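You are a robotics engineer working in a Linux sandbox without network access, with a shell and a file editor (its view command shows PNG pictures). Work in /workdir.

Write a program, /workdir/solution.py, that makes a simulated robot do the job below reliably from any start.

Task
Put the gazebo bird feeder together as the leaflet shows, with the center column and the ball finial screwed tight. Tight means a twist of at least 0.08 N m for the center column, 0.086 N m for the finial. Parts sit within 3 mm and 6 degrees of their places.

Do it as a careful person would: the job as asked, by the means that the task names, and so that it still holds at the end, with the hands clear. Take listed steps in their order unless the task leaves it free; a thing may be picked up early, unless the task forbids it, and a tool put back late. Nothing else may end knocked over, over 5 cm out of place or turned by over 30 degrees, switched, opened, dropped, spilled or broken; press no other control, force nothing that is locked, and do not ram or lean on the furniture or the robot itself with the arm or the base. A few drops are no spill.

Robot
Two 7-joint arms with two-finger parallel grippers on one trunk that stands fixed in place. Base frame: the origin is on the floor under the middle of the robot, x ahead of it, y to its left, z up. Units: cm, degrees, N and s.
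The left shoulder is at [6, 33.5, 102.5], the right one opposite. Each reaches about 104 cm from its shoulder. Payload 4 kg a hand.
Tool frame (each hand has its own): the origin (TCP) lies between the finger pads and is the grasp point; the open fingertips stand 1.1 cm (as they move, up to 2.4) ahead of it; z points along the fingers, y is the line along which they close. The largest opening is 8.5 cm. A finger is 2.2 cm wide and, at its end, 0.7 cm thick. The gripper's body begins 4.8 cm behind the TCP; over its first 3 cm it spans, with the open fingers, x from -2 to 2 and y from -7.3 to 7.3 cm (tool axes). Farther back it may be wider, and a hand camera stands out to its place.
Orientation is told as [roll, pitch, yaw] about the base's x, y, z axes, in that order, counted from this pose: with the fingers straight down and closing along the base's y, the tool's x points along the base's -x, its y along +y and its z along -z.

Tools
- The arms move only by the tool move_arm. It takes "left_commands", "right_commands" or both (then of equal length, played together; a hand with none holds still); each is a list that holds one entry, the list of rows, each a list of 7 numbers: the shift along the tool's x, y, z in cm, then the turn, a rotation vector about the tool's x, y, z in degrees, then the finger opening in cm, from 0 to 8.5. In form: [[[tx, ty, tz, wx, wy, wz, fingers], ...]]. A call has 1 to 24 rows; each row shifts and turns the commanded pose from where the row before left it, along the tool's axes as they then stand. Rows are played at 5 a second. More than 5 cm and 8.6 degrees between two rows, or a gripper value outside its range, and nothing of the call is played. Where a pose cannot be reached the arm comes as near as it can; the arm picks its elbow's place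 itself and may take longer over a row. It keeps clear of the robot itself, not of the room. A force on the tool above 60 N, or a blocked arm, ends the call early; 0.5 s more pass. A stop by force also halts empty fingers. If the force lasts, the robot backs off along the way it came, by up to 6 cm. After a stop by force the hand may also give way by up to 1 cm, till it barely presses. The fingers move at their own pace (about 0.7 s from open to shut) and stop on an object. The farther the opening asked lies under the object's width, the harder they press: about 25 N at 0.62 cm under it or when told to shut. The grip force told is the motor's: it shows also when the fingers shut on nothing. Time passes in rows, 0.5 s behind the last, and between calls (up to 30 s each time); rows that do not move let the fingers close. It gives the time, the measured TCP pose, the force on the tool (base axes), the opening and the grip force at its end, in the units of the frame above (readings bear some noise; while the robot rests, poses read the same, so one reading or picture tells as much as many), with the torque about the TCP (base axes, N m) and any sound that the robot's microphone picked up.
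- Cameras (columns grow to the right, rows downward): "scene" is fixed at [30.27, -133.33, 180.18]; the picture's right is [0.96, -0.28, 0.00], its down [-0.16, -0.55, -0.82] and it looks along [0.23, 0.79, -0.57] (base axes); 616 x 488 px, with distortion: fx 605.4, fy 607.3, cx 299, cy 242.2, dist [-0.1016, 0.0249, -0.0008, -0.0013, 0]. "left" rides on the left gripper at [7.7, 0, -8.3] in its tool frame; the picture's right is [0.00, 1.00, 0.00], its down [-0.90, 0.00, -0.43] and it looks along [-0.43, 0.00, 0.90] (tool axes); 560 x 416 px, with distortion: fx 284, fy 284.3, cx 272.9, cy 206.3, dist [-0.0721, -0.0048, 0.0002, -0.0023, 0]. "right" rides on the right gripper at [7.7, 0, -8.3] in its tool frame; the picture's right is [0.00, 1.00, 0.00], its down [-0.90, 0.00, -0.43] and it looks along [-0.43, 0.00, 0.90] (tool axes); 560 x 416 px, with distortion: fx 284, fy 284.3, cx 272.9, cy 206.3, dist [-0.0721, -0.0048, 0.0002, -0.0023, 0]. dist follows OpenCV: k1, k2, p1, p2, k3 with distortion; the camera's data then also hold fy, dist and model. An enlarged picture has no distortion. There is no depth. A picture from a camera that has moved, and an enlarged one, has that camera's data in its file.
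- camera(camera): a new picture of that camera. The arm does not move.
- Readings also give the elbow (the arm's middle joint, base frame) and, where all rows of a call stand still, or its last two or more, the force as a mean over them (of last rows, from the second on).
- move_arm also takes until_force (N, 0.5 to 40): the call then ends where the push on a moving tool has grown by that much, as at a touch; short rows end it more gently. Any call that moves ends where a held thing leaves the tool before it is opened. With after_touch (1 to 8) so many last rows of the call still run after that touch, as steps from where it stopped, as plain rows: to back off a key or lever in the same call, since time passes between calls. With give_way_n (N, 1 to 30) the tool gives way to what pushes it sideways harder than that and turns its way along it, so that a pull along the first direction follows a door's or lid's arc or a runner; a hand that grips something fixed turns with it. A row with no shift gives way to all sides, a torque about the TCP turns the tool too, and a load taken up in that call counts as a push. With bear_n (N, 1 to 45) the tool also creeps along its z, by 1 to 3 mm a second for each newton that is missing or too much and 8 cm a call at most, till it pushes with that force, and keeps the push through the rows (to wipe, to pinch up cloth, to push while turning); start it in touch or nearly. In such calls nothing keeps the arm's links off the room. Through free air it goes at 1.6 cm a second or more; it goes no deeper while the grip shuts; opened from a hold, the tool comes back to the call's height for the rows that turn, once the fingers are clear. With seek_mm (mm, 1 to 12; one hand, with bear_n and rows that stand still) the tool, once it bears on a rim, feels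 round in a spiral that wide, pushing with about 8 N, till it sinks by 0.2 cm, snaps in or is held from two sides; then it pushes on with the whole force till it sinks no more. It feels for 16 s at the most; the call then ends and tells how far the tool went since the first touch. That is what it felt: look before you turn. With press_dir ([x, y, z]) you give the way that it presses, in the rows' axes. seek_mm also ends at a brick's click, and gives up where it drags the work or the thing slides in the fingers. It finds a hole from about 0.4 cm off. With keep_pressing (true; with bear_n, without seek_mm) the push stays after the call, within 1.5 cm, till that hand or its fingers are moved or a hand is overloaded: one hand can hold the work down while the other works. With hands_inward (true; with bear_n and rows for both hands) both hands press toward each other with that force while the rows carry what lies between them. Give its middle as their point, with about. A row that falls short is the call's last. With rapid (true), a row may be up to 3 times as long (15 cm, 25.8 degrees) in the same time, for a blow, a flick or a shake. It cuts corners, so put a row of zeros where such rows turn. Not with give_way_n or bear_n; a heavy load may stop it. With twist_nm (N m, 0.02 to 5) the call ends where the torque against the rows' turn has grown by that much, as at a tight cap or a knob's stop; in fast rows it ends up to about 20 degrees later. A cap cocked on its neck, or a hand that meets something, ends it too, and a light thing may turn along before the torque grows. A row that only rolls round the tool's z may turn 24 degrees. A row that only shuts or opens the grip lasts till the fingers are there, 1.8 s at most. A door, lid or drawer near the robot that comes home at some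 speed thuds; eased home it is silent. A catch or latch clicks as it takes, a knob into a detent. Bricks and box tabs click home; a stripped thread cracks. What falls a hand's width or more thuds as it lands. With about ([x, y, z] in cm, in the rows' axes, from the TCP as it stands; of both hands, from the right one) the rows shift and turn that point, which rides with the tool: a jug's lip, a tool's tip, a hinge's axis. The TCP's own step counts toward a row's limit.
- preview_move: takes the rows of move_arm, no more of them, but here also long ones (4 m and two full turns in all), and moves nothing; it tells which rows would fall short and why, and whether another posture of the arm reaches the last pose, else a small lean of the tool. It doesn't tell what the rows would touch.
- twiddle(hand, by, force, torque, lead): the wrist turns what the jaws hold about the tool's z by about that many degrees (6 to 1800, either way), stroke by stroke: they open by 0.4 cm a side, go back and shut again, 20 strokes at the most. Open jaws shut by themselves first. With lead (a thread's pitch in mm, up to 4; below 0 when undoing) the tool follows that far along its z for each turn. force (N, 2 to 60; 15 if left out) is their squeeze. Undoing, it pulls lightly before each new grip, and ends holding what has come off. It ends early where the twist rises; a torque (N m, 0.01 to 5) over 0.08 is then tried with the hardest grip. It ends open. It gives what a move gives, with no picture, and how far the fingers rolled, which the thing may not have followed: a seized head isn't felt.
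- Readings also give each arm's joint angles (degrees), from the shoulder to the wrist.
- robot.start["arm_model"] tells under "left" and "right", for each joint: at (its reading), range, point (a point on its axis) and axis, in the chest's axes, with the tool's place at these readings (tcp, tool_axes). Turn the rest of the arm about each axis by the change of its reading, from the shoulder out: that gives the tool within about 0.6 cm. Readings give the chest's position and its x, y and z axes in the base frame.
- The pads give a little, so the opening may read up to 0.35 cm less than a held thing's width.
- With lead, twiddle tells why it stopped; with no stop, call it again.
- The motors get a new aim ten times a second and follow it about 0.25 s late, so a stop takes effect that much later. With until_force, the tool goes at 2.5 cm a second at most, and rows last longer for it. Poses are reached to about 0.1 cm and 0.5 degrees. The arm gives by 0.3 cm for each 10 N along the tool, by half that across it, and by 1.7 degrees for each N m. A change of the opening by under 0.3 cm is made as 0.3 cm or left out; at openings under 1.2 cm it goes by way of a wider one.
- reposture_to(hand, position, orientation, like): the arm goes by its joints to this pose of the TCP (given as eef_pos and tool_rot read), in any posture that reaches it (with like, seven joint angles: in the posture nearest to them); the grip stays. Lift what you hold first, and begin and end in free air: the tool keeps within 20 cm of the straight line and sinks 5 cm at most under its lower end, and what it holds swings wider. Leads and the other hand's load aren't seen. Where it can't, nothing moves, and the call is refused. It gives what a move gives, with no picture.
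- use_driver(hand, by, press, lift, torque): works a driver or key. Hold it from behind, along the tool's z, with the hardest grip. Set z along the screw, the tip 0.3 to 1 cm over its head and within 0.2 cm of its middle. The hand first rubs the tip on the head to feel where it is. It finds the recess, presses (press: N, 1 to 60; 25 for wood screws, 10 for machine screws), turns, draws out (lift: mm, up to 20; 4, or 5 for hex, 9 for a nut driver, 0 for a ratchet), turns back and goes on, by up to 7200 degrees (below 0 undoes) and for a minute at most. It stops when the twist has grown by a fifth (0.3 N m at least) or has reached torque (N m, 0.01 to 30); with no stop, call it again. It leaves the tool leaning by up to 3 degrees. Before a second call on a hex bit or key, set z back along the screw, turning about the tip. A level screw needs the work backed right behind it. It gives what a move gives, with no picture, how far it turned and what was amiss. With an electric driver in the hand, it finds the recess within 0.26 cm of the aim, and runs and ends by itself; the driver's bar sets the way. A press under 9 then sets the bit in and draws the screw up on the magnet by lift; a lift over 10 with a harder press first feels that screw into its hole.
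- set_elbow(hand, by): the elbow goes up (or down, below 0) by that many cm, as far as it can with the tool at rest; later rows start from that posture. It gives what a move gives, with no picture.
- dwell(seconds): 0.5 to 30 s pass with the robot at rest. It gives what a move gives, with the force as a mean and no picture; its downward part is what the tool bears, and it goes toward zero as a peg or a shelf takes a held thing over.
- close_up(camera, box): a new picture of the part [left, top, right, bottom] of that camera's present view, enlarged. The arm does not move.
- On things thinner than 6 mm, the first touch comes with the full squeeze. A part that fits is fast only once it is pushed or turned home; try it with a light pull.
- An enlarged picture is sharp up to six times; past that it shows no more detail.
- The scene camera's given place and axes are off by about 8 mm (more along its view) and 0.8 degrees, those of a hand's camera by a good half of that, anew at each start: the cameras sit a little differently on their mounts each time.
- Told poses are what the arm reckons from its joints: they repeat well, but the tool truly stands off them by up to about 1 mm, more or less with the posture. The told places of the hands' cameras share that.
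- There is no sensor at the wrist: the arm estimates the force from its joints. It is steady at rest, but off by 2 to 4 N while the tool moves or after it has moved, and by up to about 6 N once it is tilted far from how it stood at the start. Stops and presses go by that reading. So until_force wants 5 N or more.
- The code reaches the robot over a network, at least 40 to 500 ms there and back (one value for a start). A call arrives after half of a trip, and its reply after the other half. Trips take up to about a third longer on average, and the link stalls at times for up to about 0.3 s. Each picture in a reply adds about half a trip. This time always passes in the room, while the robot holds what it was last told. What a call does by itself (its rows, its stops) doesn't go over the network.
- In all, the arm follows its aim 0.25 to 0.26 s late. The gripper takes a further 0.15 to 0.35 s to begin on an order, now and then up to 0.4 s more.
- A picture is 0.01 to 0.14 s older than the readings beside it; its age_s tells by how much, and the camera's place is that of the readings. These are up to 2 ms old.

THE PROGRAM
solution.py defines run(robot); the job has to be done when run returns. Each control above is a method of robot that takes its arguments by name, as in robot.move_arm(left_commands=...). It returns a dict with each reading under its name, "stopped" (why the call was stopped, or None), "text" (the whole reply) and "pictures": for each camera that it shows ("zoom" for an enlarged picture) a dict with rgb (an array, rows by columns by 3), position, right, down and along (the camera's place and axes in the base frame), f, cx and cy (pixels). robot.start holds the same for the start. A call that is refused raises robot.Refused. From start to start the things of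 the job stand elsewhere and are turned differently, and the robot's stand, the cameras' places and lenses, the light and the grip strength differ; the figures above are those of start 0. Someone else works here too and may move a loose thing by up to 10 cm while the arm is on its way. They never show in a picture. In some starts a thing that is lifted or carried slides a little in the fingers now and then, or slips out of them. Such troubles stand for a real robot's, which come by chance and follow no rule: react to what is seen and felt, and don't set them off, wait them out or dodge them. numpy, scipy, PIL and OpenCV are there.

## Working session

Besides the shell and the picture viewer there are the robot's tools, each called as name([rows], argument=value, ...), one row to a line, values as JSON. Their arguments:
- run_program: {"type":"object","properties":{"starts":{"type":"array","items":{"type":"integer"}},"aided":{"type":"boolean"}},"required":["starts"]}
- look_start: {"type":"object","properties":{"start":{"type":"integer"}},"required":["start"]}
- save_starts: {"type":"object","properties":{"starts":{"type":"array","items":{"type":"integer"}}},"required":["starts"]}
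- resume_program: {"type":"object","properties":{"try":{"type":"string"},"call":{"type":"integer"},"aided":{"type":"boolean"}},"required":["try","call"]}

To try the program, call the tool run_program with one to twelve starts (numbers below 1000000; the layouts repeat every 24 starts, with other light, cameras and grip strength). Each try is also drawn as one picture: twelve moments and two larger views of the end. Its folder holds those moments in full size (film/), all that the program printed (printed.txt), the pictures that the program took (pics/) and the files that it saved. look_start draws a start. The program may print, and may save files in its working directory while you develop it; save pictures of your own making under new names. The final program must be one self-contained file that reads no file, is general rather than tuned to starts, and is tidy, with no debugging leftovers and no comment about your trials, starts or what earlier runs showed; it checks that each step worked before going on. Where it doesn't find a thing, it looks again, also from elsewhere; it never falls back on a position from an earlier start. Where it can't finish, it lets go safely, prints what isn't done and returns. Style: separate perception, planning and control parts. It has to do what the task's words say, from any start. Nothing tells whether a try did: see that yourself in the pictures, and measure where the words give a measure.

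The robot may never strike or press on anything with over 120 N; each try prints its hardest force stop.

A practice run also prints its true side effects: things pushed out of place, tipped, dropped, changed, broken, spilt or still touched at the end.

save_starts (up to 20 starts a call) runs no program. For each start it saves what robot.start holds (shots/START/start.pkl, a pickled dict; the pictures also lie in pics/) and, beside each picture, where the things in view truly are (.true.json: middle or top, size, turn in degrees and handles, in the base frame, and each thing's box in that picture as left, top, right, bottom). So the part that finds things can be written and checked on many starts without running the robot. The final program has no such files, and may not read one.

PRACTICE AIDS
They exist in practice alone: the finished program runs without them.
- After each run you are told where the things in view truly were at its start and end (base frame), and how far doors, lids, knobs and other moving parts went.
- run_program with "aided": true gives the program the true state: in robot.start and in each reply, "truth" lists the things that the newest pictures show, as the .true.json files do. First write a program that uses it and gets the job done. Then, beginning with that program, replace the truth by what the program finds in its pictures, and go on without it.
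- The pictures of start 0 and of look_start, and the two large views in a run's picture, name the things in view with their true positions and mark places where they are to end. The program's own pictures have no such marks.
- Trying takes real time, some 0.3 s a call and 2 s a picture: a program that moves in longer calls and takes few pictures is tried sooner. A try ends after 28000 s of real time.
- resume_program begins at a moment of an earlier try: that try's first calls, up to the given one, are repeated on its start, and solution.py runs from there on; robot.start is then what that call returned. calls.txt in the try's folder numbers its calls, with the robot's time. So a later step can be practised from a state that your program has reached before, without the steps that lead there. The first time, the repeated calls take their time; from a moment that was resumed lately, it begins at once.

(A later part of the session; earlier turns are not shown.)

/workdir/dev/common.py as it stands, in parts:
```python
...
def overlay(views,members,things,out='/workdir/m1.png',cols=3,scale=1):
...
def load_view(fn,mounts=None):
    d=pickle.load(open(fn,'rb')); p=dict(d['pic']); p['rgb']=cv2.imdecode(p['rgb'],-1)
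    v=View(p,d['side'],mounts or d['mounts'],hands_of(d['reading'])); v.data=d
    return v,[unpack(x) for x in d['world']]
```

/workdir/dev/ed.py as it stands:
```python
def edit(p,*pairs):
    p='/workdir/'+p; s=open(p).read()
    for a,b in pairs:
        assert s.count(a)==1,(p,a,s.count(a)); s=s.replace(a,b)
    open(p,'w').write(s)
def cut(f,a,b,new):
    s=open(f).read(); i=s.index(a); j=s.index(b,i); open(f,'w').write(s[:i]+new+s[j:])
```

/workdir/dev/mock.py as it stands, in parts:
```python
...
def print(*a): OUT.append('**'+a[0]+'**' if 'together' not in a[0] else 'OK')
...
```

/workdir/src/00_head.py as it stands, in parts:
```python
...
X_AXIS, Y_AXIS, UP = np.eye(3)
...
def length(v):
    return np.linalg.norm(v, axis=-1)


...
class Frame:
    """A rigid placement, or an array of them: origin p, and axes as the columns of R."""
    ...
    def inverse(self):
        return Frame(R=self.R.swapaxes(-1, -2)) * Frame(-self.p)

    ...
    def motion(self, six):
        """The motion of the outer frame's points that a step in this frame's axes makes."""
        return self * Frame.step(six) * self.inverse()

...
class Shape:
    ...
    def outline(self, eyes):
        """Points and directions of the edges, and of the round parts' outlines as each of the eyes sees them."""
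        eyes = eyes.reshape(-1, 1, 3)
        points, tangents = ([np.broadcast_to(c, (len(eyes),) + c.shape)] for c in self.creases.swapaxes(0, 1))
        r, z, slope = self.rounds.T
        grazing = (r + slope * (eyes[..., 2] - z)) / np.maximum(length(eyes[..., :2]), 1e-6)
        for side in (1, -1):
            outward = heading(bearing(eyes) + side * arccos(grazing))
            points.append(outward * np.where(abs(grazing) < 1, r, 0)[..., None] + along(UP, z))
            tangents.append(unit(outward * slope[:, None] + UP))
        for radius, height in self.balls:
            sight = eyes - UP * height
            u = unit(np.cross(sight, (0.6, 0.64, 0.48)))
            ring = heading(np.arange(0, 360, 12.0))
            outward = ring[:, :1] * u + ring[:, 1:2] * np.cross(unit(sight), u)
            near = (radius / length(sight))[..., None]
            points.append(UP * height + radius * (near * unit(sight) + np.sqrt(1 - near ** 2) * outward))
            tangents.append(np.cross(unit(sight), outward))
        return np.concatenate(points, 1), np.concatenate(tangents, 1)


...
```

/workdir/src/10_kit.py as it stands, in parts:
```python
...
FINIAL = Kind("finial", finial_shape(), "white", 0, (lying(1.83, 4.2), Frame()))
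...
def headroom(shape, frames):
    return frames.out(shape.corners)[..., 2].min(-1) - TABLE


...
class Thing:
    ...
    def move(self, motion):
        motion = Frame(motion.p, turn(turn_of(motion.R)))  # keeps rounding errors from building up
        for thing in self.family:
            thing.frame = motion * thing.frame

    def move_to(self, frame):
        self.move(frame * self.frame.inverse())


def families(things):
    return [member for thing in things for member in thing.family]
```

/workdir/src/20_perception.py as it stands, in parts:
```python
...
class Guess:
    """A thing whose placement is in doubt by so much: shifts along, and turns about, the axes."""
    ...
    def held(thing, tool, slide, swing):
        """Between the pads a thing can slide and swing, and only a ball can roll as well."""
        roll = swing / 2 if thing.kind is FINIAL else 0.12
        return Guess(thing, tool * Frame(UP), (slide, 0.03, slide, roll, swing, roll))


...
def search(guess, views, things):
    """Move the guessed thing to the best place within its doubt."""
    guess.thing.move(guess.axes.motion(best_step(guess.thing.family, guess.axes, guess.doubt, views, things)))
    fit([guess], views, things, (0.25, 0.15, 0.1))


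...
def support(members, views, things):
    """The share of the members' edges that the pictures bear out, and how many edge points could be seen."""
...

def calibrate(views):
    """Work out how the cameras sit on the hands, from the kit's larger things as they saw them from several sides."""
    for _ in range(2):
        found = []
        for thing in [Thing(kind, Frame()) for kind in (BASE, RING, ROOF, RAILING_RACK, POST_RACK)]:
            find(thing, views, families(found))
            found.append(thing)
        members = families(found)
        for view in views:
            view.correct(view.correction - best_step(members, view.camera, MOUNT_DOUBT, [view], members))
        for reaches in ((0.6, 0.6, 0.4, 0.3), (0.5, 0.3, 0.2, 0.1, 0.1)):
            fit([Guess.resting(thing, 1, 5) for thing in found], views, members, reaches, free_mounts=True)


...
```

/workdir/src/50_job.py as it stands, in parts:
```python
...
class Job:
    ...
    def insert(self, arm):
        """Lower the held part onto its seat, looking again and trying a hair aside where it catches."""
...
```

```bash
cd /workdir; sed -n 1,330p src/30_planning.py
```

```text
# ======================================================================================================
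# Planning: which arm takes a part how, where the base should stand, and by which way a hand travels
# ======================================================================================================

SIDES = {"left": 1, "right": -1}
UPPER_ARM, FOREARM, WRIST_TO_TCP = 42.08, 31.43, 30.95
CAMERA_ON_TOOL = Frame((7.7, 0, -8.3), np.array([(0, 1, 0), (-0.903, 0, -0.43), (-0.43, 0, 0.903)]).T)
STAND_OFF = Frame(UP * -7.0)
LIFT = 3.5
TRAVEL_CLEARANCE = 2.0
ARM_THICKNESS = 13.0


@dataclass
class Grasp:
    """The tool's placement on a part, the part's width there, and the opening to come and go with."""
    tool: Frame
    width: float
    opening: float
    cost: float


def pinches(point, azimuth, tilts, width, play, below=9.0, beyond=9.0, stance=Frame(), risk=0.0):
    """Grasps about a point of a part in that stance, with the fingertips at most that far below and beyond it."""
    grasps = []
    for tilt, flip in itertools.product(tilts, (0, 180)):
        cos, sin, _ = np.maximum(abs(heading(tilt)), 1e-6)
        overlap = min(1.85, (below - 1.1 * sin) / cos, (beyond - 1.1 * cos) / sin)
        tool = tool_frame(point, azimuth, tilt) * Frame.upright(UP * (overlap - fingertip(width)), flip)
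        grasps.append(Grasp(stance.inverse() * tool, width, round(width + play, 1), risk + tilt / 100 + flip / 600))
    return grasps


def crosswise(heights, azimuth, width, play, beyond, stance=Frame()):
    """Grasps across a part on its side, at these distances from its foot."""
    return [grasp for z in heights
            for grasp in pinches(UP * z, azimuth, range(60, 121, 15), width, play, beyond=beyond, stance=stance)]


ANY_TILT, REACHING_TILTS = range(0, 76, 15), (15, 30, 37, 45, 52, 60)
GRASPS = {
    BASE: [grasp for way in (0, 180)
           for grasp in pinches((0, 5.45, 2.0), way, (0, *REACHING_TILTS), 5.6, 1.2, below=0.6)],
    COLUMN: pinches((0, 0, 17.4), 0, ANY_TILT, 1.6, 1.6),
    TUBE: pinches((0, 0, 8.0), 0, (45, 55, 65, 75, 90), 5.6, 2.0),
    RAILING: pinches((-1.25, 0, 4.6), 0, (33, 40, 47), 0.9, 0.7, below=1.5),
    POST: pinches((0, 0, 8.6), 0, ANY_TILT, 1.6, 1.4),
    RING: [grasp for way, x in ((0, 0), (0, -1.1), (180, 0), (180, 1.1))
           for grasp in pinches((x, 6.235, 0.9), way, REACHING_TILTS, 2.77, 1.1, below=0.7)],
    ROOF: pinches((0, 0, 8.7), 0, (0, *REACHING_TILTS), 3.81, 1.6, below=1.15),
    FINIAL: pinches((0, 0, 3.1), 0, ANY_TILT, 3.2, 1.6, below=1.9),
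}
RESCUE_GRASPS = {
    COLUMN: crosswise((3, 6, 9, 12, 15, 17.4), 0, 1.6, 1.2, 0.6),
    TUBE: crosswise((2, 4.8, 7.6), 0, 5.6, 1.4, 1.5)
    + pinches((0, 0, 4.8), 0, range(45, 136, 15), 5.6, 1.2, beyond=0.7, risk=2),
    RAILING: crosswise((1.1, 2.7, 4.3), 90, 4.6, 0.9, 0.3)
    + crosswise((1.1, 2.3, 3.5), 90, 5.4, 0.9, 0.3, RAILING_ON_END)
    + pinches((0, 0, 4.6), 0, (0, 20), 0.9, 1.0, below=1.0)
    + [grasp for stance, top in ((RAILING_ON_END, 3.8), (Frame(UP * 5.4, FINGERS_DOWN), 4.6)) for way in (0, 180)
       for grasp in pinches(UP * top - 1.2 * heading(way), way, (0, 25, 50, 75), 0.9, 1.0, 1.2, 1.2, stance)],
    POST: crosswise((1, 3.5, 6, 8.4), 0, 1.6, 1.1, 0.6) + pinches((0, 0, 1), 0, (135, 160, 180), 1.6, 1.2),
    FINIAL: pinches((0, 0, 3.1), 0, range(30, 136, 15), 3.2, 1.4, beyond=1.35)
    + pinches((0, 0, 3.1), 0, (75, 90, 105), 3.2, 1.4, beyond=0.8, risk=2)
    + pinches((0, 0, 0.3), 0, (145, 155), 3.6, 1.4, beyond=1.45, risk=3)
    + pinches((0, -2.35, 1.8), 0, (0,), 4.7, 1.2, below=0.75, stance=lying(1.8), risk=2),
}


@dataclass
class Step:
    """A part's seat in the base's frame.

    The part comes straight down from entry and first meets its mate at engage. If it has a thread, it comes to
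    rest that much too high, about so many turns take it down, and it is tight at that twist, in N m.
    """
    kind: Kind
    seat: Frame
    entry: float
    engage: float
    thread: float = 0.0
    turns: float = 0.0
    twist: float = 0.0


STEPS = [Step(COLUMN, Frame(UP * FLOOR), 3.5, 1.2, thread=0.5, turns=3.5, twist=0.08),
         Step(TUBE, Frame(UP * FLOOR), 22.5, 1.4),
         *(Step(RAILING, seat, 6.5, 1.4) for seat in RAILING_SEATS),
         *(Step(POST, seat, 7.2, 1.4) for seat in POST_SEATS),
         Step(RING, Frame(UP * (FLOOR + 9.6)), 13.1, 1.2),
         Step(ROOF, Frame(UP * (FLOOR + 10.2)), 12.5, 0.9),
         Step(FINIAL, Frame(UP * (FLOOR + 19.5)), 3.4, 1.3, thread=0.6, turns=6.5, twist=0.086)]


def shoulder(side):
    return np.array([6.0, 33.0 * SIDES[side], 102.5])


def corner_angle(a, b, opposite):
    """The angle between the sides a and b of a triangle."""
    return arccos((a ** 2 + b ** 2 - opposite ** 2) / (2 * a * b))


def posture(side, tools):
    """The joint angles that reach the tool placements with the elbow up, and how far the wrist is from the shoulder."""
    wrist = tools.p - WRIST_TO_TCP * tools.z - shoulder(side)
    stretch, swing = length(wrist), bearing(wrist)
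    rise = arccos(wrist[..., 2] / stretch) - corner_angle(UPPER_ARM, stretch, FOREARM)
    bend = 180 - corner_angle(UPPER_ARM, FOREARM, stretch)
    pitch, hinge = heading(rise + bend), heading(swing + 90)
    forearm = heading(swing) * pitch[..., 1:2] + UP * pitch[..., :1]
    hand = np.stack([np.cross(hinge, forearm), hinge, forearm], -2) @ tools.R
    sign = SIDES[side]
    return np.stack([-sign * swing, rise, 0 * rise, bend, sign * bearing(hand[..., 2]), arccos(hand[..., 2, 2]),
                     -sign * bearing(hand[..., 2, :])], -1), stretch


def reached_by(side, joints):
    """The tool placement at these joint angles."""
    frame = Frame(shoulder(side))
    twists, bends = SIDES[side] * joints[::2] * (-1, 1, 1, 1), joints[1::2]
    for twist, bend, link in zip(twists, bends, (UPPER_ARM, FOREARM, WRIST_TO_TCP)):
        frame = frame * spin(twist) * Frame(R=turn(Y_AXIS * bend)) * Frame(UP * link)
    return frame * spin(twists[3] + 180)


def limbs(side, tools, elbows=None):
    """Points along the arm's middle line, and its camera. Unless told otherwise, the elbow is up."""
    if elbows is None:
        joints = posture(side, tools)[0]
        swing, lean = heading(-SIDES[side] * joints[..., 0]), heading(joints[..., 1])
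        elbows = shoulder(side) + UPPER_ARM * (swing * lean[..., 1:2] + UP * lean[..., :1])
    chain = [shoulder(side), elbows, tools.p - WRIST_TO_TCP * tools.z, tools.p, (tools * CAMERA_ON_TOOL).p]
    return np.concatenate([np.linspace(a, b, 7, axis=-2) for a, b in zip(chain, chain[1:])], -2)


def arm_gap(side, tools, other_limbs):
    """For each tool placement, the room between this arm and the other."""
    return length(limbs(side, tools)[..., None, :] - other_limbs).min((-1, -2)) - ARM_THICKNESS


def penalty(value, easy, limit):
    """Nothing up to easy, then growing to 3 at the limit, and infinite past it."""
    share = np.maximum((value - easy) / (limit - easy), 0)
    return np.where(share > 1, np.inf, 3 * share ** 2)


def strain(side, tools):
    """How awkward the tool placements are for that arm: near full stretch, a straight wrist or a joint's end."""
    joints, stretch = posture(side, tools)
    twist, bend, roll = np.moveaxis(abs(joints[..., 4:]), -1, 0)
    return (penalty(stretch, 62, 71.8) + penalty(stretch, 40, 30) + penalty(twist, 80, 145)
            + penalty(bend, 45, 18) + penalty(bend, 100, 114) + penalty(roll, 110, 162))


def skins(things):
    return np.vstack([thing.skin for thing in things] + [np.zeros((0, 3))])


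def near(points, centre, radius):
    return points[length(points - centre) < radius]


def clearance(shape, frames, points, enough=3.0):
    """For each placement of the shape, its distance from the nearest of the points."""
    low, high = shape.corners.min(0) - enough, shape.corners.max(0) + enough
    gaps = np.full(len(frames), enough)
    for i, frame in enumerate(frames):
        local = frame.into(points)
        local = local[((local > low) & (local < high)).all(1)]
        if len(local):
            gaps[i] = min(enough, shape.distance(local).min())
    return gaps


def toppled(part):
    return part.frame.z[2] < 0.95


class Holds:
    """The grasps that suit these parts of one kind, and their tool placements for each turn that leaves it alike."""

    def __init__(self, *parts):
        kind = parts[0].kind
        self.grasps = GRASPS[kind] + (RESCUE_GRASPS.get(kind, []) if any(map(toppled, parts)) else [])
        turns = spin(np.arange(0, 360, kind.period or 15))
        self.tools = turns[None] * Frame.join([grasp.tool for grasp in self.grasps])[:, None]


def reach_cost(side, tools, rise):
    """How awkward it is to come to each tool placement and rise from it, with the other hand parked."""
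    wrist_across = -SIDES[side] * (tools.p - WRIST_TO_TCP * tools.z)[..., 1]
    return (np.maximum.reduce([strain(side, t) for t in (tools, tools * STAND_OFF, tools.shifted(UP * rise))])
            + penalty(wrist_across, 14, 28))


def crowding(grasp, tools, rise, points):
    """How near the hand comes to the points as it closes in on each placement and rises from it."""
    open_hand, shut_hand = hand_kind(grasp.opening).shape, hand_kind(round(grasp.width, 1)).shape
    gaps = np.where(headroom(shut_hand, tools) > 0.1, 3.0, 0.0)
    stations = [(open_hand, tools * Frame(STAND_OFF.p * share)) for share in (0, 0.3, 0.6, 1)]
    stations += [(shut_hand, tools.shifted(UP * height)) for height in np.arange(rise, 0, -3)]
    for shape, frames in stations:
        clear = gaps > 0.15
        gaps[clear] = np.minimum(gaps[clear], clearance(shape, frames[clear], points, 1.5))
    return penalty(gaps, 1.5, 0.15)


def hold_costs(holds, frame, rise, points):
    """What it costs to take or leave a part that is placed so: by arm, grasp and turn."""
    tools = frame * holds.tools
    costs = np.array([reach_cost(side, tools, rise) for side in SIDES]) + penalty(abs(tools.R[..., 2, 1]), 0.1, 0.9)
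    for g, grasp in enumerate(holds.grasps):
        reached = np.isfinite(costs[:, g]).any(0)
        if reached.any():
            costs[:, g, reached] += crowding(grasp, tools[g][reached], rise, points) + grasp.cost / 2
    return costs


def pick_costs(part, things, rise=LIFT, holds=None):
    frame = grounded(part.kind.shape, part.frame)
    return hold_costs(holds or Holds(part), frame, rise, skins(t for t in things if t is not part))


def at_hand(part, things):
    return np.isfinite(pick_costs(part, things)).any()


@dataclass
class Transfer:
    side: str
    part: Thing
    grasp: Grasp
    pick: Frame
    place: Frame
    goal: Frame
    cost: float


def plan_transfer(parts, goals, rise, things):
    """The best way to bring one of the parts to the first goal that leaves handy parts for the other goals, or None."""
    holds, points, plans = Holds(*parts), skins(t for t in things if [t] != parts), []
    picking = [(part, part.frame * holds.tools, pick_costs(part, things, holds=holds)) for part in parts]
    for goal in goals:
        places, place_costs = goal * holds.tools, hold_costs(holds, goal, rise, points)
        for part, picks, costs in picking:
            turning = arccos((np.einsum("gaij,gbij->gab", picks.R, places.R) - 1) / 2)
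            costs = costs[..., None] + place_costs[:, :, None] + turning / 200
            s, g, a, b = best = np.unravel_index(costs.argmin(), costs.shape)
            plans.append(Transfer(list(SIDES)[s], part, holds.grasps[g], picks[g, a], places[g, b], goal, costs[best]))
    costs = np.reshape([plan.cost for plan in plans], (len(goals), -1))
    plan = plans[linear_sum_assignment(np.minimum(costs, [[100]] + [[15]] * len(goals[1:])) ** 2)[1][0]]
    return plan if np.isfinite(plan.cost) else None


def plan_step(steps, site, things, parts):
    """The transfer for the first of the steps, with the base at that site, or None."""
    goals = [site * step.seat for step in steps if step.kind is steps[0].kind]
    return plan_transfer(parts, goals, steps[0].entry, things)


def plan_place(side, tool, part, grasp, goal, rise, things):
    """The tool placement that sets a part, as it now sits in the hand, on the goal, or None."""
    relative, period = (goal.inverse() * part.frame).R, part.kind.period
    yaw = bearing(np.array([relative[0, 0] + relative[1, 1], relative[1, 0] - relative[0, 1]]))
    turns = wrap(np.arange(0, 360, period or 15))
    tools = goal * spin(turns + (round(yaw / period) * period if period else yaw)) * (part.frame.inverse() * tool)
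    points = skins(t for t in things if t is not part)
    poised = length((tools.p[0] - tool.p)[:2]) < 4 and posture(side, tools[0])[1] < 72.3
    if poised and clearance(hand_kind(grasp.opening).shape, tools[:1], points)[0] > -0.15:
        return tools[0]
    costs = reach_cost(side, tools, rise) + crowding(grasp, tools, rise, points) + abs(turns) / 200
    return tools[costs.argmin()] if np.isfinite(costs.min()) else None


def free_places(part, things):
    """For one roomy spot on the table after another, the ways in which the part could rest there."""
    points = skins(t for t in things if t is not part)
    spots = WORK_AREA[abs(WORK_AREA[:, 1]) < abs(points[:, 1]).max()]
    far = np.min([length((spots - shoulder(side))[:, :2]) for side in SIDES], 0)
    room = length((spots[:, None] - points[::4])[..., :2]).min(1)
    inside = spots[:, 0] - points[:, 0].min() - 2
    options = []
    for rest in part.kind.rests:
        ways = spin(rest_yaws(part.kind, rest, 45)) * centred(part.kind, rest)
        size = max(length(ways[0].out(part.kind.shape.skin)[:, :2]).max(), 3)
        merits = np.minimum(room, size + 8) - 0.03 * length(spots - part.frame.p) - 0.5 * np.maximum(far - 66, 0)
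        options.append((ways, np.where(inside > size, merits, -np.inf)))
    for _ in range(7):
        frames = Frame.join([ways.shifted(spots[merits.argmax()]) for ways, merits in options])
        yield frames[clearance(part.kind.shape, frames, points) > 2]
        for _, merits in options:
            merits[length(spots - spots[merits.argmax()]) < 9] = -np.inf


def unsteadiness(kind, frame):
    return 0 if (frame.z[2] > 0.9) == (kind not in (COLUMN, RAILING, POST)) else 3


def plan_aside(part, goal, rise, things, later, stages=2):
    """A transfer of the part to a free spot from which it can go to the goal among the later things, or None.

    Where one stopover does not do, this is the transfer to the first of two.
    """
    plans, onward = [], []
    for frames in free_places(part, things + later) if at_hand(part, things) else ():
        for second in filter(None, (plan_transfer([Thing(part.kind, frame)], [goal], rise, later) for frame in frames)):
            onward.append(second)
            first = plan_transfer([part], [second.part.frame], LIFT, things)
            if first:
                first.cost += second.cost + unsteadiness(part.kind, first.goal)
                plans.append(first)
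        if any(plan.cost < 5 + 4 * toppled(part) for plan in plans):
            break
    if plans or stages == 1:
        return min(plans, key=lambda plan: plan.cost, default=None)
    stopovers = [second.part.frame for second in sorted(onward, key=lambda plan: plan.cost)[:4]]
    return next(filter(None, (plan_aside(part, frame, LIFT, things, later, 1) for frame in stopovers)), None)


def plan_put_down(side, tool, part, grasp, things):
    """A free place on the table for the part as it sits in the hand, or None."""
    places = itertools.chain.from_iterable(free_places(part, things))
    return next((frame for frame in sorted(places, key=lambda frame: unsteadiness(part.kind, frame))
                 if plan_place(side, tool, part, grasp, frame, LIFT, things) is not None), None)


def hooks(part, way):
    """Grasps, in the outer frame, that put the shut fingertips just behind a part that is to go that way."""
    hand, skin = hand_kind(0).shape, part.skin
```

```bash
cd /workdir; sed -n 330,620p src/30_planning.py
```

```text
    hand, skin = hand_kind(0).shape, part.skin
    for azimuth, tilt, depth in itertools.product(range(0, 360, 30), (0, 20, 40, 55), (1.2, 2.2)):
        tool = tool_frame(part.middle, way + azimuth, tilt) * Frame(UP * -fingertip(0))
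        tool = tool.shifted(UP * (max(np.ptp(skin[:, 2]) - depth, 0.3) - headroom(hand, tool)))
        tools = tool.shifted(along(-heading(way), np.arange(0, 13, 0.2)))
        hook = next((t for t in tools if hand.distance(t.into(skin)).min() > 0.3), tool)
        yield Grasp(hook, 0, 0, 4 / depth + tilt / 30)


def taking_cost(part, things):
    """What it costs to take the part; much more where it lies within reach but hemmed in."""
    return min(pick_costs(part, things).min(), pick_costs(part, []).min() + 12)


def plan_rake(part, things):
    """How shut fingers can slide or roll a part that no hand can take to where it is handier, or None."""
    others, shape, plans = [t for t in things if t is not part], part.kind.shape, []
    points = skins(others)
    room = min(clearance(shape, part.frame[None], points)[0] - 0.2, 0.3)
    for way in bearing(part.frame.z) + np.arange(0, 360, 90):
        goals = part.frame.shifted(along(heading(way), np.arange(2.5, 21, 2)))
        goals = goals[np.minimum.accumulate((clearance(shape, goals, points) > room) & (inland(shape, goals) > 6))]
        costs = [taking_cost(Thing(part.kind, goal), others) + 0.2 * i for i, goal in enumerate(goals)]
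        for hook, side in itertools.product(hooks(part, way), SIDES) if np.isfinite(costs).any() else ():
            goal = goals[int(np.argmin(costs))]
            tools = hook.tool.shifted(along(goal.p - part.frame.p, np.linspace(0, 1, 5)))
            cost = min(costs) + hook.cost + reach_cost(side, tools, 0).max()
            if np.isfinite(cost):
                cost += crowding(hook, tools, 0, points).max() + crowding(hook, tools[:1], 0, part.skin)[0]
                plans.append(Transfer(side, part, hook, tools[0], tools[-1], goal, cost))
    return min((plan for plan in plans if np.isfinite(plan.cost)), key=lambda plan: plan.cost, default=None)


def best_stroke(costs):
    """Of costs by turn, 15 degrees apart: the cost, first turn and sweep of the best run of turns to screw through.

    A quarter turn is best: what crept along the pads in one stroke is brought back to the middle by the next grip.
    """
    worst, runs = costs, []
    for count in range(1, 7):
        worst = np.maximum(worst, np.roll(costs, count, -1))
        runs.append(worst + 30 / count - 5)
    runs = np.stack(runs, -1).reshape(costs.shape[:-1] + (-1,))
    first, count = np.divmod(runs.argmin(-1), 6)
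    return runs.min(-1), first, 15.0 * (count + 1)


def plan_strokes(part, things):
    """The arm, grasp, first tool placement and clockwise sweep to screw the upright part down with, or None."""
    holds, points = Holds(part), skins(t for t in things if t is not part)
    costs, first, sweep = best_stroke(hold_costs(holds, Frame(part.frame.p), 0, points))
    s, g = best = np.unravel_index(costs.argmin(), costs.shape)
    if np.isfinite(costs[best]):
        return list(SIDES)[s], holds.grasps[g], holds.tools[g, first[best]], sweep[best]
    return None


def site_costs(sites, base, steps, things):
    """For each place of the base, how awkward the steps would be there."""
    total, built, waiting = np.zeros(len(sites)), list(base.family), [t for t in things if t not in base.family]
    for step in steps:
        holds, points = Holds(Thing(step.kind, step.seat)), skins(built)
        tools = step.seat * holds.tools
        snug = np.array([crowding(grasp, base.frame * t, step.entry, points) for grasp, t in zip(holds.grasps, tools)])
        fixed = np.array([snug, snug])
        if step.kind is not FINIAL:
            part = next(t for t in waiting if t.kind is step.kind)
            waiting.remove(part)
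            fixed += 0 if toppled(part) else pick_costs(part, waiting).min(2, keepdims=True)
        best = np.full(len(sites), 12.0)
        for side, costs in zip(SIDES, fixed):
            fair = costs < fixed.min() + 4
            if fair.any():
                reaching = reach_cost(side, sites[:, None] * tools[fair], step.entry)
                best = np.minimum(best, (reaching + costs[fair]).min(1))
        total += best ** 2
        if step.turns:
            strokes = [best_stroke(reach_cost(side, sites[:, None, None] * tools, 0))[0].min(1) for side in SIDES]
            total += 3 * np.minimum(np.min(strokes, 0), 12) ** 2
        if step.kind is RAILING:
            tall = skins(waiting)
            tall = tall[tall[:, 2] > TABLE + 8]
            total += np.minimum(penalty(length((sites.p[:, None] - tall)[..., :2]).min(1), 17, 13), 12)
        built.append(Thing(step.kind, base.frame * step.seat))
    return total


def plan_site(base, steps, things):
    """How to shift the base to where the steps are easiest and it hems no part in, or None if it stands well enough."""
    others = [t for t in things if t not in base.family]
    points = skins(others)
    shifts = np.mgrid[-24:7:2, -24:25:2, 0:1].reshape(3, -1).T
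    spots = base.frame.p + shifts
    spots = spots[(spots[:, 0] > points[:, 0].min() + 11) & (length((spots[:, None] - points)[..., :2]).min(1) > 10)]
    turns = np.arange(-85, 86, 10) if base.riders else np.arange(-25, 26, 10)
    sites = Frame.join([base.frame, Frame.upright(spots[:, None], base.frame.yaw + turns)])
    sites = sites[np.r_[True, clearance(BASE.shape, sites[1:], points) > 1.8]]
    costs = site_costs(sites, base, steps, things) + np.r_[0, 12 + 0.5 * length(sites.p[1:] - base.frame.p)]
    handle = base.riders[0] if base.riders else base
    holds, seat = Holds(handle), base.frame.inverse() * handle.frame
    grip_costs = pick_costs(handle, others + base.family, 0)
    elbow_room = min(1.2, clearance(BASE.shape, sites[:1], points)[0] - 0.1)
    fallen = [t for t in others if toppled(t) and t.kind is not FINIAL]
    singles = [t for t in others if (t.kind in (TUBE, FINIAL) or t in fallen) and at_hand(t, others)]
    parts = [t for t in others if t.kind is steps[0].kind and t not in fallen and at_hand(t, others)]
    open_sites = (i for i in np.argsort(costs)
                  if clearance(BASE.shape, between(base.frame, sites[i], 12), points).min() > elbow_room)
    for i in itertools.islice(open_sites, 120):
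        later = others + [Thing(t.kind, sites[i] * base.frame.inverse() * t.frame) for t in base.family]
        if not all(at_hand(t, later) for t in singles) or parts and not plan_step(steps[:1], sites[i], later, parts):
            continue
        if i == 0:
            break
        shift_costs = grip_costs + hold_costs(holds, sites[i] * seat, 0, points)
        s, g, a = best = np.unravel_index(shift_costs.argmin(), shift_costs.shape)
        if np.isfinite(shift_costs[best]):
            hold = seat * holds.tools[g, a]
            return Transfer(list(SIDES)[s], base, holds.grasps[g], base.frame * hold, sites[i] * hold, sites[i], 0)
    return None


def between(start, goal, shares):
    """Placements on the straight way: at these shares of it, or so many evenly spaced."""
    shares = np.arange(1, shares + 1) / shares if np.isscalar(shares) else shares
    return Frame(start.p + along(goal.p - start.p, shares), turn(along(turn_of(goal.R @ start.R.T), shares)) @ start.R)


def effort(start, goal):
    """The length of a move, with 2 degrees counted as 1 cm."""
    return np.hypot(length(goal.p - start.p), arccos(((start.R * goal.R).sum((-1, -2)) - 1) / 2) / 2)


def waypoints(side, ends, count, ahead):
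    """Tool placements drawn by chance: a little inward of the ends, over the way between them, and in easy postures."""
    end = ends[DICE.integers(2, size=count)]
    close = Frame(end.p + 6 * unit(shoulder(side) - end.p) + DICE.normal(0, 4, (count, 3)),
                  turn(DICE.normal(0, (8, 8, 25), (count, 3))) @ end.R)
    shifts = DICE.uniform((-14, -12, 0), (2, 12, 24), (2 * count, 3)) + X_AXIS * ahead
    over = between(*ends, DICE.uniform(0, 1, 2 * count)).shifted(shifts)
    azimuths = bearing(over.p[count:] - shoulder(side)) + DICE.uniform(-110, 110, count)
    easy = tool_frame(over.p[count:], azimuths, DICE.uniform(0, 50, count))
    return Frame.join([close, over[:count], easy])


def cheapest_path(nodes, toll):
    """The corners of the cheapest way from the first node to the second. Legs are asked for their toll only at need."""
    costs, checked = effort(nodes[:, None], nodes[None]) + 6, set()
    for _ in range(600):
        distances, previous = dijkstra(costs, indices=1, return_predecessors=True)
        if np.isinf(distances[0]):
            break
        path = [0]
        while path[-1] != 1:
            path.append(previous[path[-1]])
        leg = next((leg for leg in zip(path, path[1:]) if leg not in checked), None)
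        if leg is None:
            return nodes[path[1:]]
        checked.add(leg)
        costs[leg] = costs[leg[::-1]] = costs[leg] + toll(nodes[leg[0]], nodes[leg[1]])
    return None


def inland(shape, frames):
    return frames.out(shape.corners)[..., 0].mean(-1) - TABLE_FRONT


def peril(shape, frames):
    """How bad a fall from each of these placements would be: the worse, the higher and nearer to the table's edge."""
    height, inside = np.maximum([headroom(shape, frames), inland(shape, frames)], 0)
    return 8 * np.exp(-inside / (2 + 0.8 * height)) + height / 6


class Trip:
    """A hand's way from the start to the goal, on which neither it nor its load, if it has one, touches anything.

    A strict way, which is tried first, has the full clearance and keeps the load over the table.
    """

    def __init__(self, side, start, goal, hand, load, things, other_limbs):
        self.side, self.points, self.other_limbs = side, skins(things), other_limbs
        self.loads = [(load.kind.shape, start.inverse() * load.frame)] if load else []
        self.bodies = [(hand, Frame())] + self.loads
        self.ends, self.strict = Frame.join([start, goal]), True
        self.room_at_ends, self.strained_ends = self.room(self.ends), strain(side, self.ends) > 2

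    def room(self, tools):
        gaps = [np.minimum(clearance(shape, tools * frame, self.points), headroom(shape, tools * frame))
                for shape, frame in self.bodies]
        return np.min(gaps + [arm_gap(self.side, tools, self.other_limbs)], 0)

    def in_bounds(self, tools):
        excused = (self.strained_ends & (effort(tools[:, None], self.ends) < 8)).any(1)
        allowed = np.isfinite(strain(self.side, tools)) | excused & (posture(self.side, tools)[1] < 73.2)
        for shape, frame in self.loads if self.strict else ():
            allowed &= inland(shape, tools * frame) > min(6, *inland(shape, self.ends * frame)) - 1.5
        return allowed

    def roomy(self, tools):
        widening = self.room_at_ends - 0.35 + 0.15 * np.maximum(effort(tools[:, None], self.ends) - 4, 0)
        return self.room(tools) > np.minimum(TRAVEL_CLEARANCE * (1 if self.strict else 0.5), widening.min(1))

    def toll(self, start, goal):
        """What a straight leg strains the arm; infinite where it cannot be gone."""
        tools = between(start, goal, int(effort(start, goal) / 1.5) + 2)
        passable = self.in_bounds(tools).all() and self.roomy(tools).all()
        return np.minimum(strain(self.side, tools), 3).sum() if passable else np.inf

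    def fare(self, start, goal):
        """The length of straight legs, weighted by the load's peril on them."""
        perils = [peril(shape, end * frame) for shape, frame in self.loads for end in (start, goal)]
        return effort(start, goal) * (1 + sum(perils) / 2)

    def safer(self, route):
        """The route with more corners, moved to where they keep the load low and well over the table."""
        corners = [self.ends[0]]
        for corner in route:
            corners.extend(between(corners[-1], corner, int(effort(corners[-1], corner) / 16) + 1))
        for i in list(range(1, len(corners) - 1)) * 4:
            before, corner, after = corners[i - 1:i + 2]
            trials = corner.shifted(DICE.normal(0, 4, (40, 3)))
            trials = Frame.join([corner, trials[self.in_bounds(trials) & (self.room(trials) > TRAVEL_CLEARANCE + 0.5)]])
            fares = self.fare(before, trials) + self.fare(trials, after)
            prices = {j: fares[j] + self.toll(before, trials[j]) + self.toll(trials[j], after)
                      for j in np.unique([0, *np.argsort(fares)[:6:2]])}
            corners[i] = trials[min(prices, key=prices.get)]
        return corners[1:]

    def plan(self):
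        """The corners of the way, or None."""
        nodes = Frame.join([self.ends * STAND_OFF] + [self.ends.shifted(UP * rise) for rise in (4, 8, 13, 19, 26)])
        for count, strict in ((12, True), (40, True), (70, True), (40, False), (70, False)):
            self.strict = strict
            nodes = Frame.join([nodes, waypoints(self.side, self.ends, count, 10 if self.loads and strict else 0)])
            route = cheapest_path(Frame.join([self.ends, nodes[self.in_bounds(nodes) & self.roomy(nodes)]]), self.toll)
            if route is not None:
                return self.safer(route) if self.loads else route
        return None


def watching(target, azimuth, pitch, distance):
    """Tool placement whose camera, slung under the hand, looks at the target from that side."""
    tool = tool_frame(target, azimuth, 25.45 - pitch)
    return tool * Frame(-CAMERA_ON_TOOL.p - distance * CAMERA_ON_TOOL.z)


def parked(side):
    """Where an idle hand waits, out of the other's way and with the table in view."""
    return tool_frame((50, 38 * SIDES[side], 110), 115 * SIDES[side], -25)


def plan_tour(side, part, eyes, things, other_limbs):
    """Placements, higher than the part could stand, from which that hand sees it from other sides than those eyes."""
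    target, hand = part.middle, hand_kind(8.5).shape
    azimuths, pitches, distances = np.mgrid[0:360:20, -45:61:15, 26:47:10].reshape(3, -1)
    tools = watching(target, azimuths, pitches, distances[:, None])
    ahead, tallest = tools.out(hand.corners)[..., 0].max(1), np.ptp(part.kind.shape.skin, axis=0).max()
    tools = tools[(strain(side, tools) < 1) & (arm_gap(side, tools, other_limbs) > 8) & (ahead > 40)
                  & (headroom(hand, tools) > tallest + 7)]
    tools = tools[clearance(hand, tools, skins(things), 6.0) > 5]
    sights, taken, tour = (tools * CAMERA_ON_TOOL).p - target, [UP] + [unit(eye - target) for eye in eyes], []
    for _ in range(min(len(tools), 3)):
        tour.append(np.argmax(arccos(unit(sights) @ np.transpose(taken)).min(1) / length(sights)))
        taken.append(unit(sights[tour[-1]]))
    return tools[tour]


def plan_lookout(side, tool, part, things, other_limbs):
    """A placement, a straight and roomy way off, from which that hand sees clearly more of the part, or None."""
    points, skin = skins(things), part.skin

    def roomy(way):
        return (strain(side, way).max() < 2.5 and arm_gap(side, way, other_limbs).min() > 8
                and clearance(hand_kind(8.5).shape, way, points, 6.0).min() > 5)

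    azimuths, pitches = np.mgrid[70:171:20, 45:76:15].reshape(2, -1)
    lookouts = watching(part.middle, SIDES[side] * azimuths, pitches, 45)
    tools = Frame.join([tool] + [lookout for lookout in lookouts if roomy(between(tool, lookout, 6))])
    seen = [in_sight(eye, skin, [t for t in things if t is not part]).mean() for eye in (tools * CAMERA_ON_TOOL).p]
    return tools[int(np.argmax(seen))] if seen[0] < 0.6 * max(seen) else None
```

```bash
cd /workdir; ls runs | tail -20; ls runs/051_start20 | head -20; cat runs/051_start20/log.txt | head -20; sed -n 40,75p runs/049_start20/calls.txt | cut -c1-160; cat dev/held.py | head -40
```

```text
046_start41
047_start36
047_start37
047_start38
047_start39
048_start36
048_start38
048_start39
049_start144
049_start149
049_start157
049_start162
049_start20
049_start21
049_start22
049_start23
050_start20
050_start22
050_start23
051_start20
calls.txt
film
film.png
log.txt
pics
printed.txt
solution.py
v0001.pkl
v0002.pkl
v0008.pkl
v0009.pkl
[59.97 49.16 80.24] 90/10.9/0.4 3.1 [59.95 20.61 99.03] -90/-34.3/0.1
1    look l 236.2
2    look r 1146.9
3    l 4r [60.01 49.18 79.77] 90/10.9/0.4 F [ 2. -3.  2.] Tz 0.08 g 3.1 22 q [ -5  48  11  83   4  48 -80] t 157.0 stopped in row 4 (left hand): FORCE 
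4    l 4r [60.02 49.2  79.75] 90/10.9/0.4 F [ 1. -1.  1.] Tz 0.14 g 3.1 23 q [ -5  48  11  83   4  48 -80] t 158.2 stopped in row 3 (left hand): FORCE 
5    l 4r [60.04 49.2  79.69] 90/10.9/0.4 F [ 2. -2. -2.] Tz 0.18 g 3.1 23 q [ -5  48  11  83   4  48 -80] t 159.5 stopped in row 3 (left hand): FORCE 
6    l 4r [60.03 49.19 79.68] 90/10.9/0.4 F [ 2. -2.  1.] Tz 0.22 g 3.1 23 q [ -5  48  11  83   4  48 -80] t 160.7 stopped in row 3 (left hand): FORCE 
7    l 4r [60.04 49.22 79.64] 90/10.9/0.4 F [ 0. -2.  1.] Tz -0.07 g 3.1 22 q [ -5  48  11  83   3  48 -80] t 162.0 stopped in row 4 (left hand): FORCE 
8    look l 241.9
9    look r 1159.9
end real 71
40 123.2 s close_up
41 125.9 s move_arm
42 127.2 s move_arm
43 128.2 s move_arm
44 130.1 s move_arm
45 132.5 s move_arm
46 137.4 s move_arm
47 139.8 s move_arm
48 143.1 s move_arm
49 146.2 s move_arm
50 148.2 s move_arm
51 149.8 s move_arm
52 155.1 s move_arm
53 155.2 s close_up
54 155.3 s close_up
55 157.1 s move_arm
56 158.4 s move_arm
57 159.7 s move_arm
58 163.8 s move_arm
59 166.1 s move_arm
60 168.5 s move_arm
61 170.8 s move_arm
62 173.0 s move_arm
63 175.3 s move_arm
64 177.6 s move_arm
65 180.0 s move_arm
66 180.1 s close_up
67 183.3 s move_arm
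68 183.3 s close_up
69 187.8 s move_arm
70 187.8 s close_up
71 192.4 s move_arm
72 194.4 s move_arm
73 196.3 s move_arm
74 198.3 s move_arm
75 204.4 s move_arm
import re,glob,numpy as np,collections
R=collections.defaultdict(list)
for f in sorted(glob.glob('/workdir/runs/0[3-9]*/log.txt')):
    L=open(f).read().split('\n'); sec=''
    for i,l in enumerate(L):
        if l.startswith('# '): sec=l.split()[1]
        m=re.match(r"  track ([a-z ]+) \[.*moved \[(.*?)\] \[(.*?)\] sup \[(.*?)\]",l)
        if not m or m[1] in('base',) or 'rack' in m[1]: continue
        sup=[tuple(map(float,x.strip("' ").split('/'))) for x in m[4].split(',') if x]
        if sec=='insert' or (sec in('take','approach') and L[i-2].count('look') and L[i-1].count('look')):
            n=sum(b for a,b in sup); R[m[1]].append((sum(a*b for a,b in sup)/max(n,1),n,np.linalg.norm(np.array(m[2].split(),float)),np.linalg.norm(np.array(m[3].split(),float)),f[14:25],i+1,sec))
for k,v in R.items():
    a=np.array([x[:4] for x in v]); print(k,len(v),'sup pct',np.percentile(a[:,0],[0,1,5,50]).round(2),'n',np.percentile(a[:,1],[0,5,50]),'shift',np.percentile(a[:,2],[50,95,99,100]).round(2),'turn',np.percentile(a[:,3],[50,95,99,100]).round(1))
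    for x in v:
        if x[0]<.5 or x[2]>.9 or x[3]>5: print('     ','%.2f %d %.2f %.1f'%x[:4],*x[4:])
```

```bash
cd /workdir; python3 - <<'E'
import sys; sys.path.insert(0,'dev')
from ed import *
edit('src/00_head.py',("near = (radius / length(sight))[..., None]","near = np.minimum(radius / length(sight), 0.99)[..., None]"))
edit('src/20_perception.py',('''def calibrate(views):''','''def find_held(thing, tool, views, things):
    """See how a part sits in the hand, even if it has swung far between the pads, and give its support there."""
    start, findings = thing.frame, []
    for swing in sorted(range(-105, 106, 15), key=abs):
        thing.move_to((tool * Frame(UP)).motion(np.r_[0, 0, 0, 0, swing, 0]) * start)
        search(Guess.held(thing, tool, 0.8, 8), views, things)
        share, count = support([thing], views, things)
        findings.append(((share - 0.4) * count, thing.frame))
    thing.move_to(max(findings, key=lambda finding: finding[0])[1])
    return support([thing], views, things)[0]


def calibrate(views):'''))
E
cat > dev/t_held.py <<'E'
import sys; sys.path.insert(0,'/workdir/dev')
from common import *
for pair in (('v0001','v0002'),('v0008','v0009')):
    vs=[load_view(f'/workdir/runs/051_start20/{n}.pkl') for n in pair]
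    world=vs[0][1]; views=[v for v,_ in vs]
    for v in views: v.mounts=views[0].mounts
    print([(t.kind.name,t.frame.p) for t in world])
    part=next(t for t in world if t.kind is FINIAL); things=families(world); tool=views[0].hands[0].frame
    print('before',part.frame.p,part.frame.z,support([part],views,things))
    t=time.time(); s=find_held(part,tool,views,things); print('after',part.frame.p,part.frame.z,s,support([part],views,things),headroom(FINIAL.shape,part.frame),time.time()-t)
overlay(views,[part],things,scale=1)
E
python3 dev/t_held.py
```

```text
[]Traceback (most recent call last):
  File "/workdir/dev/t_held.py", line 8, in <module>
    part=next(t for t in world if t.kind is FINIAL); things=families(world); tool=views[0].hands[0].frame
StopIteration
```

```bash
cd /workdir; tail -30 runs/051_start20/solution.py | cut -c1-220; ls runs/049_start20 runs/049_start20/pics | head -40; ls runs/050_start20 | head -20; grep -n "make_room" -A32 runs/050_start20/log.txt | cut -c1-190 | head -60
```

```text
    job.part=None if state['part'] is None else every[state['part']]; job.origin=Frame(*state['origin']) if state['origin'] else None; job.setbacks=state['setbacks']
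    job.strays={t for t in job.loose if t is job.part}; job.fitted=dict(zip(job.base.riders,STEPS))
    for s,(o,l,g) in state['arms'].items():
        a=job.arms[s]; a.opening=o; a.load=job.part if l else None; a.grasp=g and GRASPS[K[g[0]]][g[1]]
_find=find
def find(thing,views,things):
    out=_find(thing,views,things); log('  find',desc(thing),out,err(thing)); return out
_ff=find_fallen
def find_fallen(thing,*a):
    DEV['quiet']=1; out=_ff(thing,*a); DEV['quiet']=0; log('  fallen',desc(thing),'tilt %.0f sup %.2f'%(arccos(thing.frame.z[2]),out),err(thing),'| call',DEV['n']); return out
_confirm=confirm
def confirm(thing,views,things):
    out=_confirm(thing,views,things); DEV.get('quiet') or log('  confirm',desc(thing),'%.2f/%d'%out,err(thing)); return out
RESUME=None
def run(robot):
    job=DEV['job']=Job(robot)
    try:
        if RESUME: RESUME(job)
        else: job.run()
    except Exception:
        log(traceback.format_exc()); print(traceback.format_exc()[-400:])
    log('end real %.0f'%(time.time()-DEV['t0']))
def RESUME(job):
    l,r=job.arms['left'],job.arms['right']; l.opening=2.2
    log(l.tool.p,ang(l.tool),l.width,r.tool.p,ang(r.tool))
    pts=l.tool.p+np.mgrid[-5:6:2,-5:6:2,-5:6:2].reshape(3,-1).T
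    l.look(pts); r.look(pts)
    for i in range(5):
        l.feel(l.tool.shifted(UP*-1),7,.3)
    l.look(pts); r.look(pts)
runs/049_start20:
calls.txt
film.png
printed.txt
solution.py
calls.txt
film
film.png
log.txt
pics
printed.txt
s0036.pkl
s0076.pkl
s0095.pkl
s0203.pkl
s0234.pkl
s0272.pkl
s0312.pkl
s0345.pkl
s0376.pkl
s0421.pkl
s0450.pkl
s0477.pkl
s0504.pkl
s0529.pkl
78:# make_room | call 36 real 100
79-# set_aside finial [59.16  4.16 75.84] yaw 82.2 lean [56.6 -7.7] | call 36 real 109
80-# approach left finial [59.16  4.16 75.84] yaw 82.2 lean [56.6 -7.7] pick -8/10.8/0.0 place [60.   49.15 76.75] 90/10.8/-0.0 cost 6.4 | call 36 real 126
81-37    l 8r [ 53.64  26.64 101.06] 75/-14.4/-9.3 F [-0. -2.  1.] Tz 0.19 g 4.64 0 q [ -9  22  -8  88 -15  66 -66] t 120.5  
82-38    l 8r [57.12 15.31 92.51] 32/0.4/-9.5 F [ 0. -2.  2.] Tz 0.13 g 4.64 0 q [  6  33 -15  86   3  54 -52] t 122.8  
83-39    l 8r [60.7   3.94 83.61] -8/10.8/-0.1 F [0. 0. 2.] Tz 0.18 g 4.64 0 q [ 22  48 -15  77  21  48 -36] t 125.0  
84-40    look l 1220.2
85-  track finial [59.13  4.14 75.84] yaw 81.9 lean [56.6 -8.1] moved [-0.03 -0.01 -0.01] [ 0.   0.  -0.4] sup ['0.86/64'] 
86-41    l 9r [61.52  3.84 79.16] -8/10.8/-0.2 F [ 1. -0.  2.] Tz 0.13 g 4.64 0 q [ 22  52 -14  77  22  43 -37] t 127.7  
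87-42    l 4r [61.8   3.71 77.4 ] -8/10.6/0.2 F [3. 0. 2.] Tz 0.1 g 4.64 0 q [ 22  54 -14  76  23  43 -37] t 129.1  
88-43    l 2r [62.05  3.75 76.76] -8/10.6/0.1 F [ 1. -0.  3.] Tz 0.2 g 4.64 0 q [ 22  55 -14  76  23  42 -38] t 130.0  
89-44    l 1r [61.98  3.77 76.74] -8/10.9/-0.2 F [ 0. -1.  3.] Tz 0.03 g 3.1 25 q [ 22  54 -14  77  23  41 -38] t 131.9  
90-45    l 7r [62.02  3.81 80.27] -8/10.9/-0.2 F [ 1. -2. -1.] Tz 0.04 g 3.1 25 q [ 21  52 -15  76  22  45 -36] t 133.9  
91-46    l 12r [67.7  16.22 81.28] 10/10.7/-0.1 F [-0. -3. -1.] Tz 0.16 g 3.1 26 q [ 12  51 -11  73  18  48 -39] t 139.4  
92-47    l 6r [69.71 19.88 80.88] 28/10.9/-0.1 F [-0. -2.  0.] Tz 0.34 g 3.1 25 q [ 13  54  -5  68  14  51 -51] t 141.2  
93-48    l 14r [70.63 33.18 89.16] 45/10.8/-0.1 F [ 1. -3. -0.] Tz 0.15 g 3.1 25 q [  2  48  -2  63  11  63 -54] t 144.5  
94-49    l 14r [65.68 45.87 80.37] 68/10.7/-0.1 F [ 2. -3.  1.] Tz 0.18 g 3.1 24 q [ -5  50   5  76   7  49 -64] t 147.9  
95-50    l 6r [62.53 46.51 79.94] 90/11.0/-0.2 F [ 2. -1.  1.] Tz 0.09 g 3.1 25 q [ -2  50  10  78   4  50 -84] t 149.7  
96-51    l 5r [59.99 49.14 80.29] 90/10.7/0.3 F [ 1. -1. -0.] Tz -0.01 g 3.1 25 q [ -5  48  10  83   4  48 -80] t 151.2  
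97-52    r 20r [59.88 20.58 99.5 ] -90/-34.6/-0.2 F [-0. -2.  5.] Tz -0.06 g 8.53 0 q [  30   54  -11   42  -21   66 -120] t 155.8  
98-53    look l 766.3
99-54    look r 1627.0
100-  track finial [59.99 46.26 79.39] yaw -180.0 lean [-0.  57.2] moved [-0.01  0.01  0.01] [0.4 0.  0.1] sup ['0.82/45', '0.96/45'] 
101-55    l 5r [59.99 49.16 78.22] 90/10.7/0.3 F [ 1. -0.  3.] Tz 0.09 g 3.1 25 q [ -5  50  10  83   4  46 -81] t 157.9  
102-56    l 6r [60.07 49.24 76.65] 90/10.3/0.0 F [-1. -1.  4.] Tz 0.08 g 3.1 24 q [ -6  51  10  84   3  44 -80] t 159.7  
103-57    l 1r [60.12 49.15 76.53] 90/10.3/0.0 F [ 1. -0.  3.] Tz 0.05 g 4.61 0 q [ -6  51  10  84   3  44 -80] t 160.8  
104-58    l 8r [60.11 47.93 83.54] 90/10.3/-0.1 F [ 1. -1. -0.] Tz -0.05 g 4.61 0 q [ -4  45  11  82   3  52 -80] t 163.0  
105-# approach left base [75.08  4.41 73.98] yaw 27.1 lean [-0. -0.] pick 27/30.0/-0.0 place [61.38  6.52 77.62] 32/30.0/0.0 cost 0.0 | call 58 real 170
106-59    r 8r [ 56.66   1.04 103.13] -98/-31.6/-0.3 F [-0. -2.  2.] Tz -0.06 g 8.53 0 q [  13   32  -12   76  -24   59 -111] t 165.2  
107-60    r 8r [ 53.23 -18.49 106.56] -107/-28.2/-0.7 F [-1. -1.  2.] Tz -0.09 g 8.53 0 q [  -5   18   -7   88  -27   67 -100] t 167.6  
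108-61    r 8r [ 49.98 -37.97 109.99] -115/-25.2/0.1 F [-0. -1.  3.] Tz -0.06 g 8.53 0 q [-22  15   2  84 -26  81 -86] t 169.7  
109-62    l 7r [58.72 38.64 95.11] 77/14.4/-1.6 F [ 0.  2. -1.] Tz -0.04 g 6.8 0 q [  7  31   9  84  10  60 -82] t 172.3  
110-63    l 7r [ 57.23  29.36 106.74] 63/18.5/-2.8 F [-1. -1.  2.] Tz 0.02 g 6.8 0 q [ 18  22   6  78  16  74 -80] t 174.3  ls: cannot access 'runs/049_start20/pics': No such file or directory
```

```bash
cd /workdir; cat > dev/t_held.py <<'E'
import sys; sys.path.insert(0,'/workdir/dev')
from common import *
ref,world0=load_view('/workdir/runs/050_start20/v0053.pkl')
for pair in (('v0001','v0002'),('v0008','v0009')):
    world=load_view('/workdir/runs/050_start20/v0053.pkl')[1]
    mounts=dict(ref.mounts)
    views=[load_view(f'/workdir/runs/051_start20/{n}.pkl',mounts)[0] for n in pair]
    part=next(t for t in world if t.kind is FINIAL); things=families(world); tool=views[0].hands[0].frame
    part.move(tool*ref.hands[0].frame.inverse())
    print('before',part.frame.p,part.frame.z,support([part],views,things))
    t=time.time(); s=find_held(part,tool,views,things); print('after',part.frame.p,part.frame.z,s,support([part],views,things),headroom(FINIAL.shape,part.frame),time.time()-t)
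overlay(views,[part],things,scale=1)
E
python3 dev/t_held.py
```

```text
before [59.96 46.28 79.34] [ 0.    1.   -0.07] (np.float64(0.11363636363636363), 88)
after [59.92 47.74 75.5 ] [0.01 0.52 0.85] 0.7625 (np.float64(0.7625), 80) 0.559925803575311 1.1911993026733398
before [60.03 46.34 78.74] [ 0.    1.   -0.07] (np.float64(0.25274725274725274), 91)
after [59.91 47.44 75.18] [0.03 0.63 0.78] 0.8295454545454546 (np.float64(0.8295454545454546), 88) 0.05140684007896823 1.2152481079101562
```

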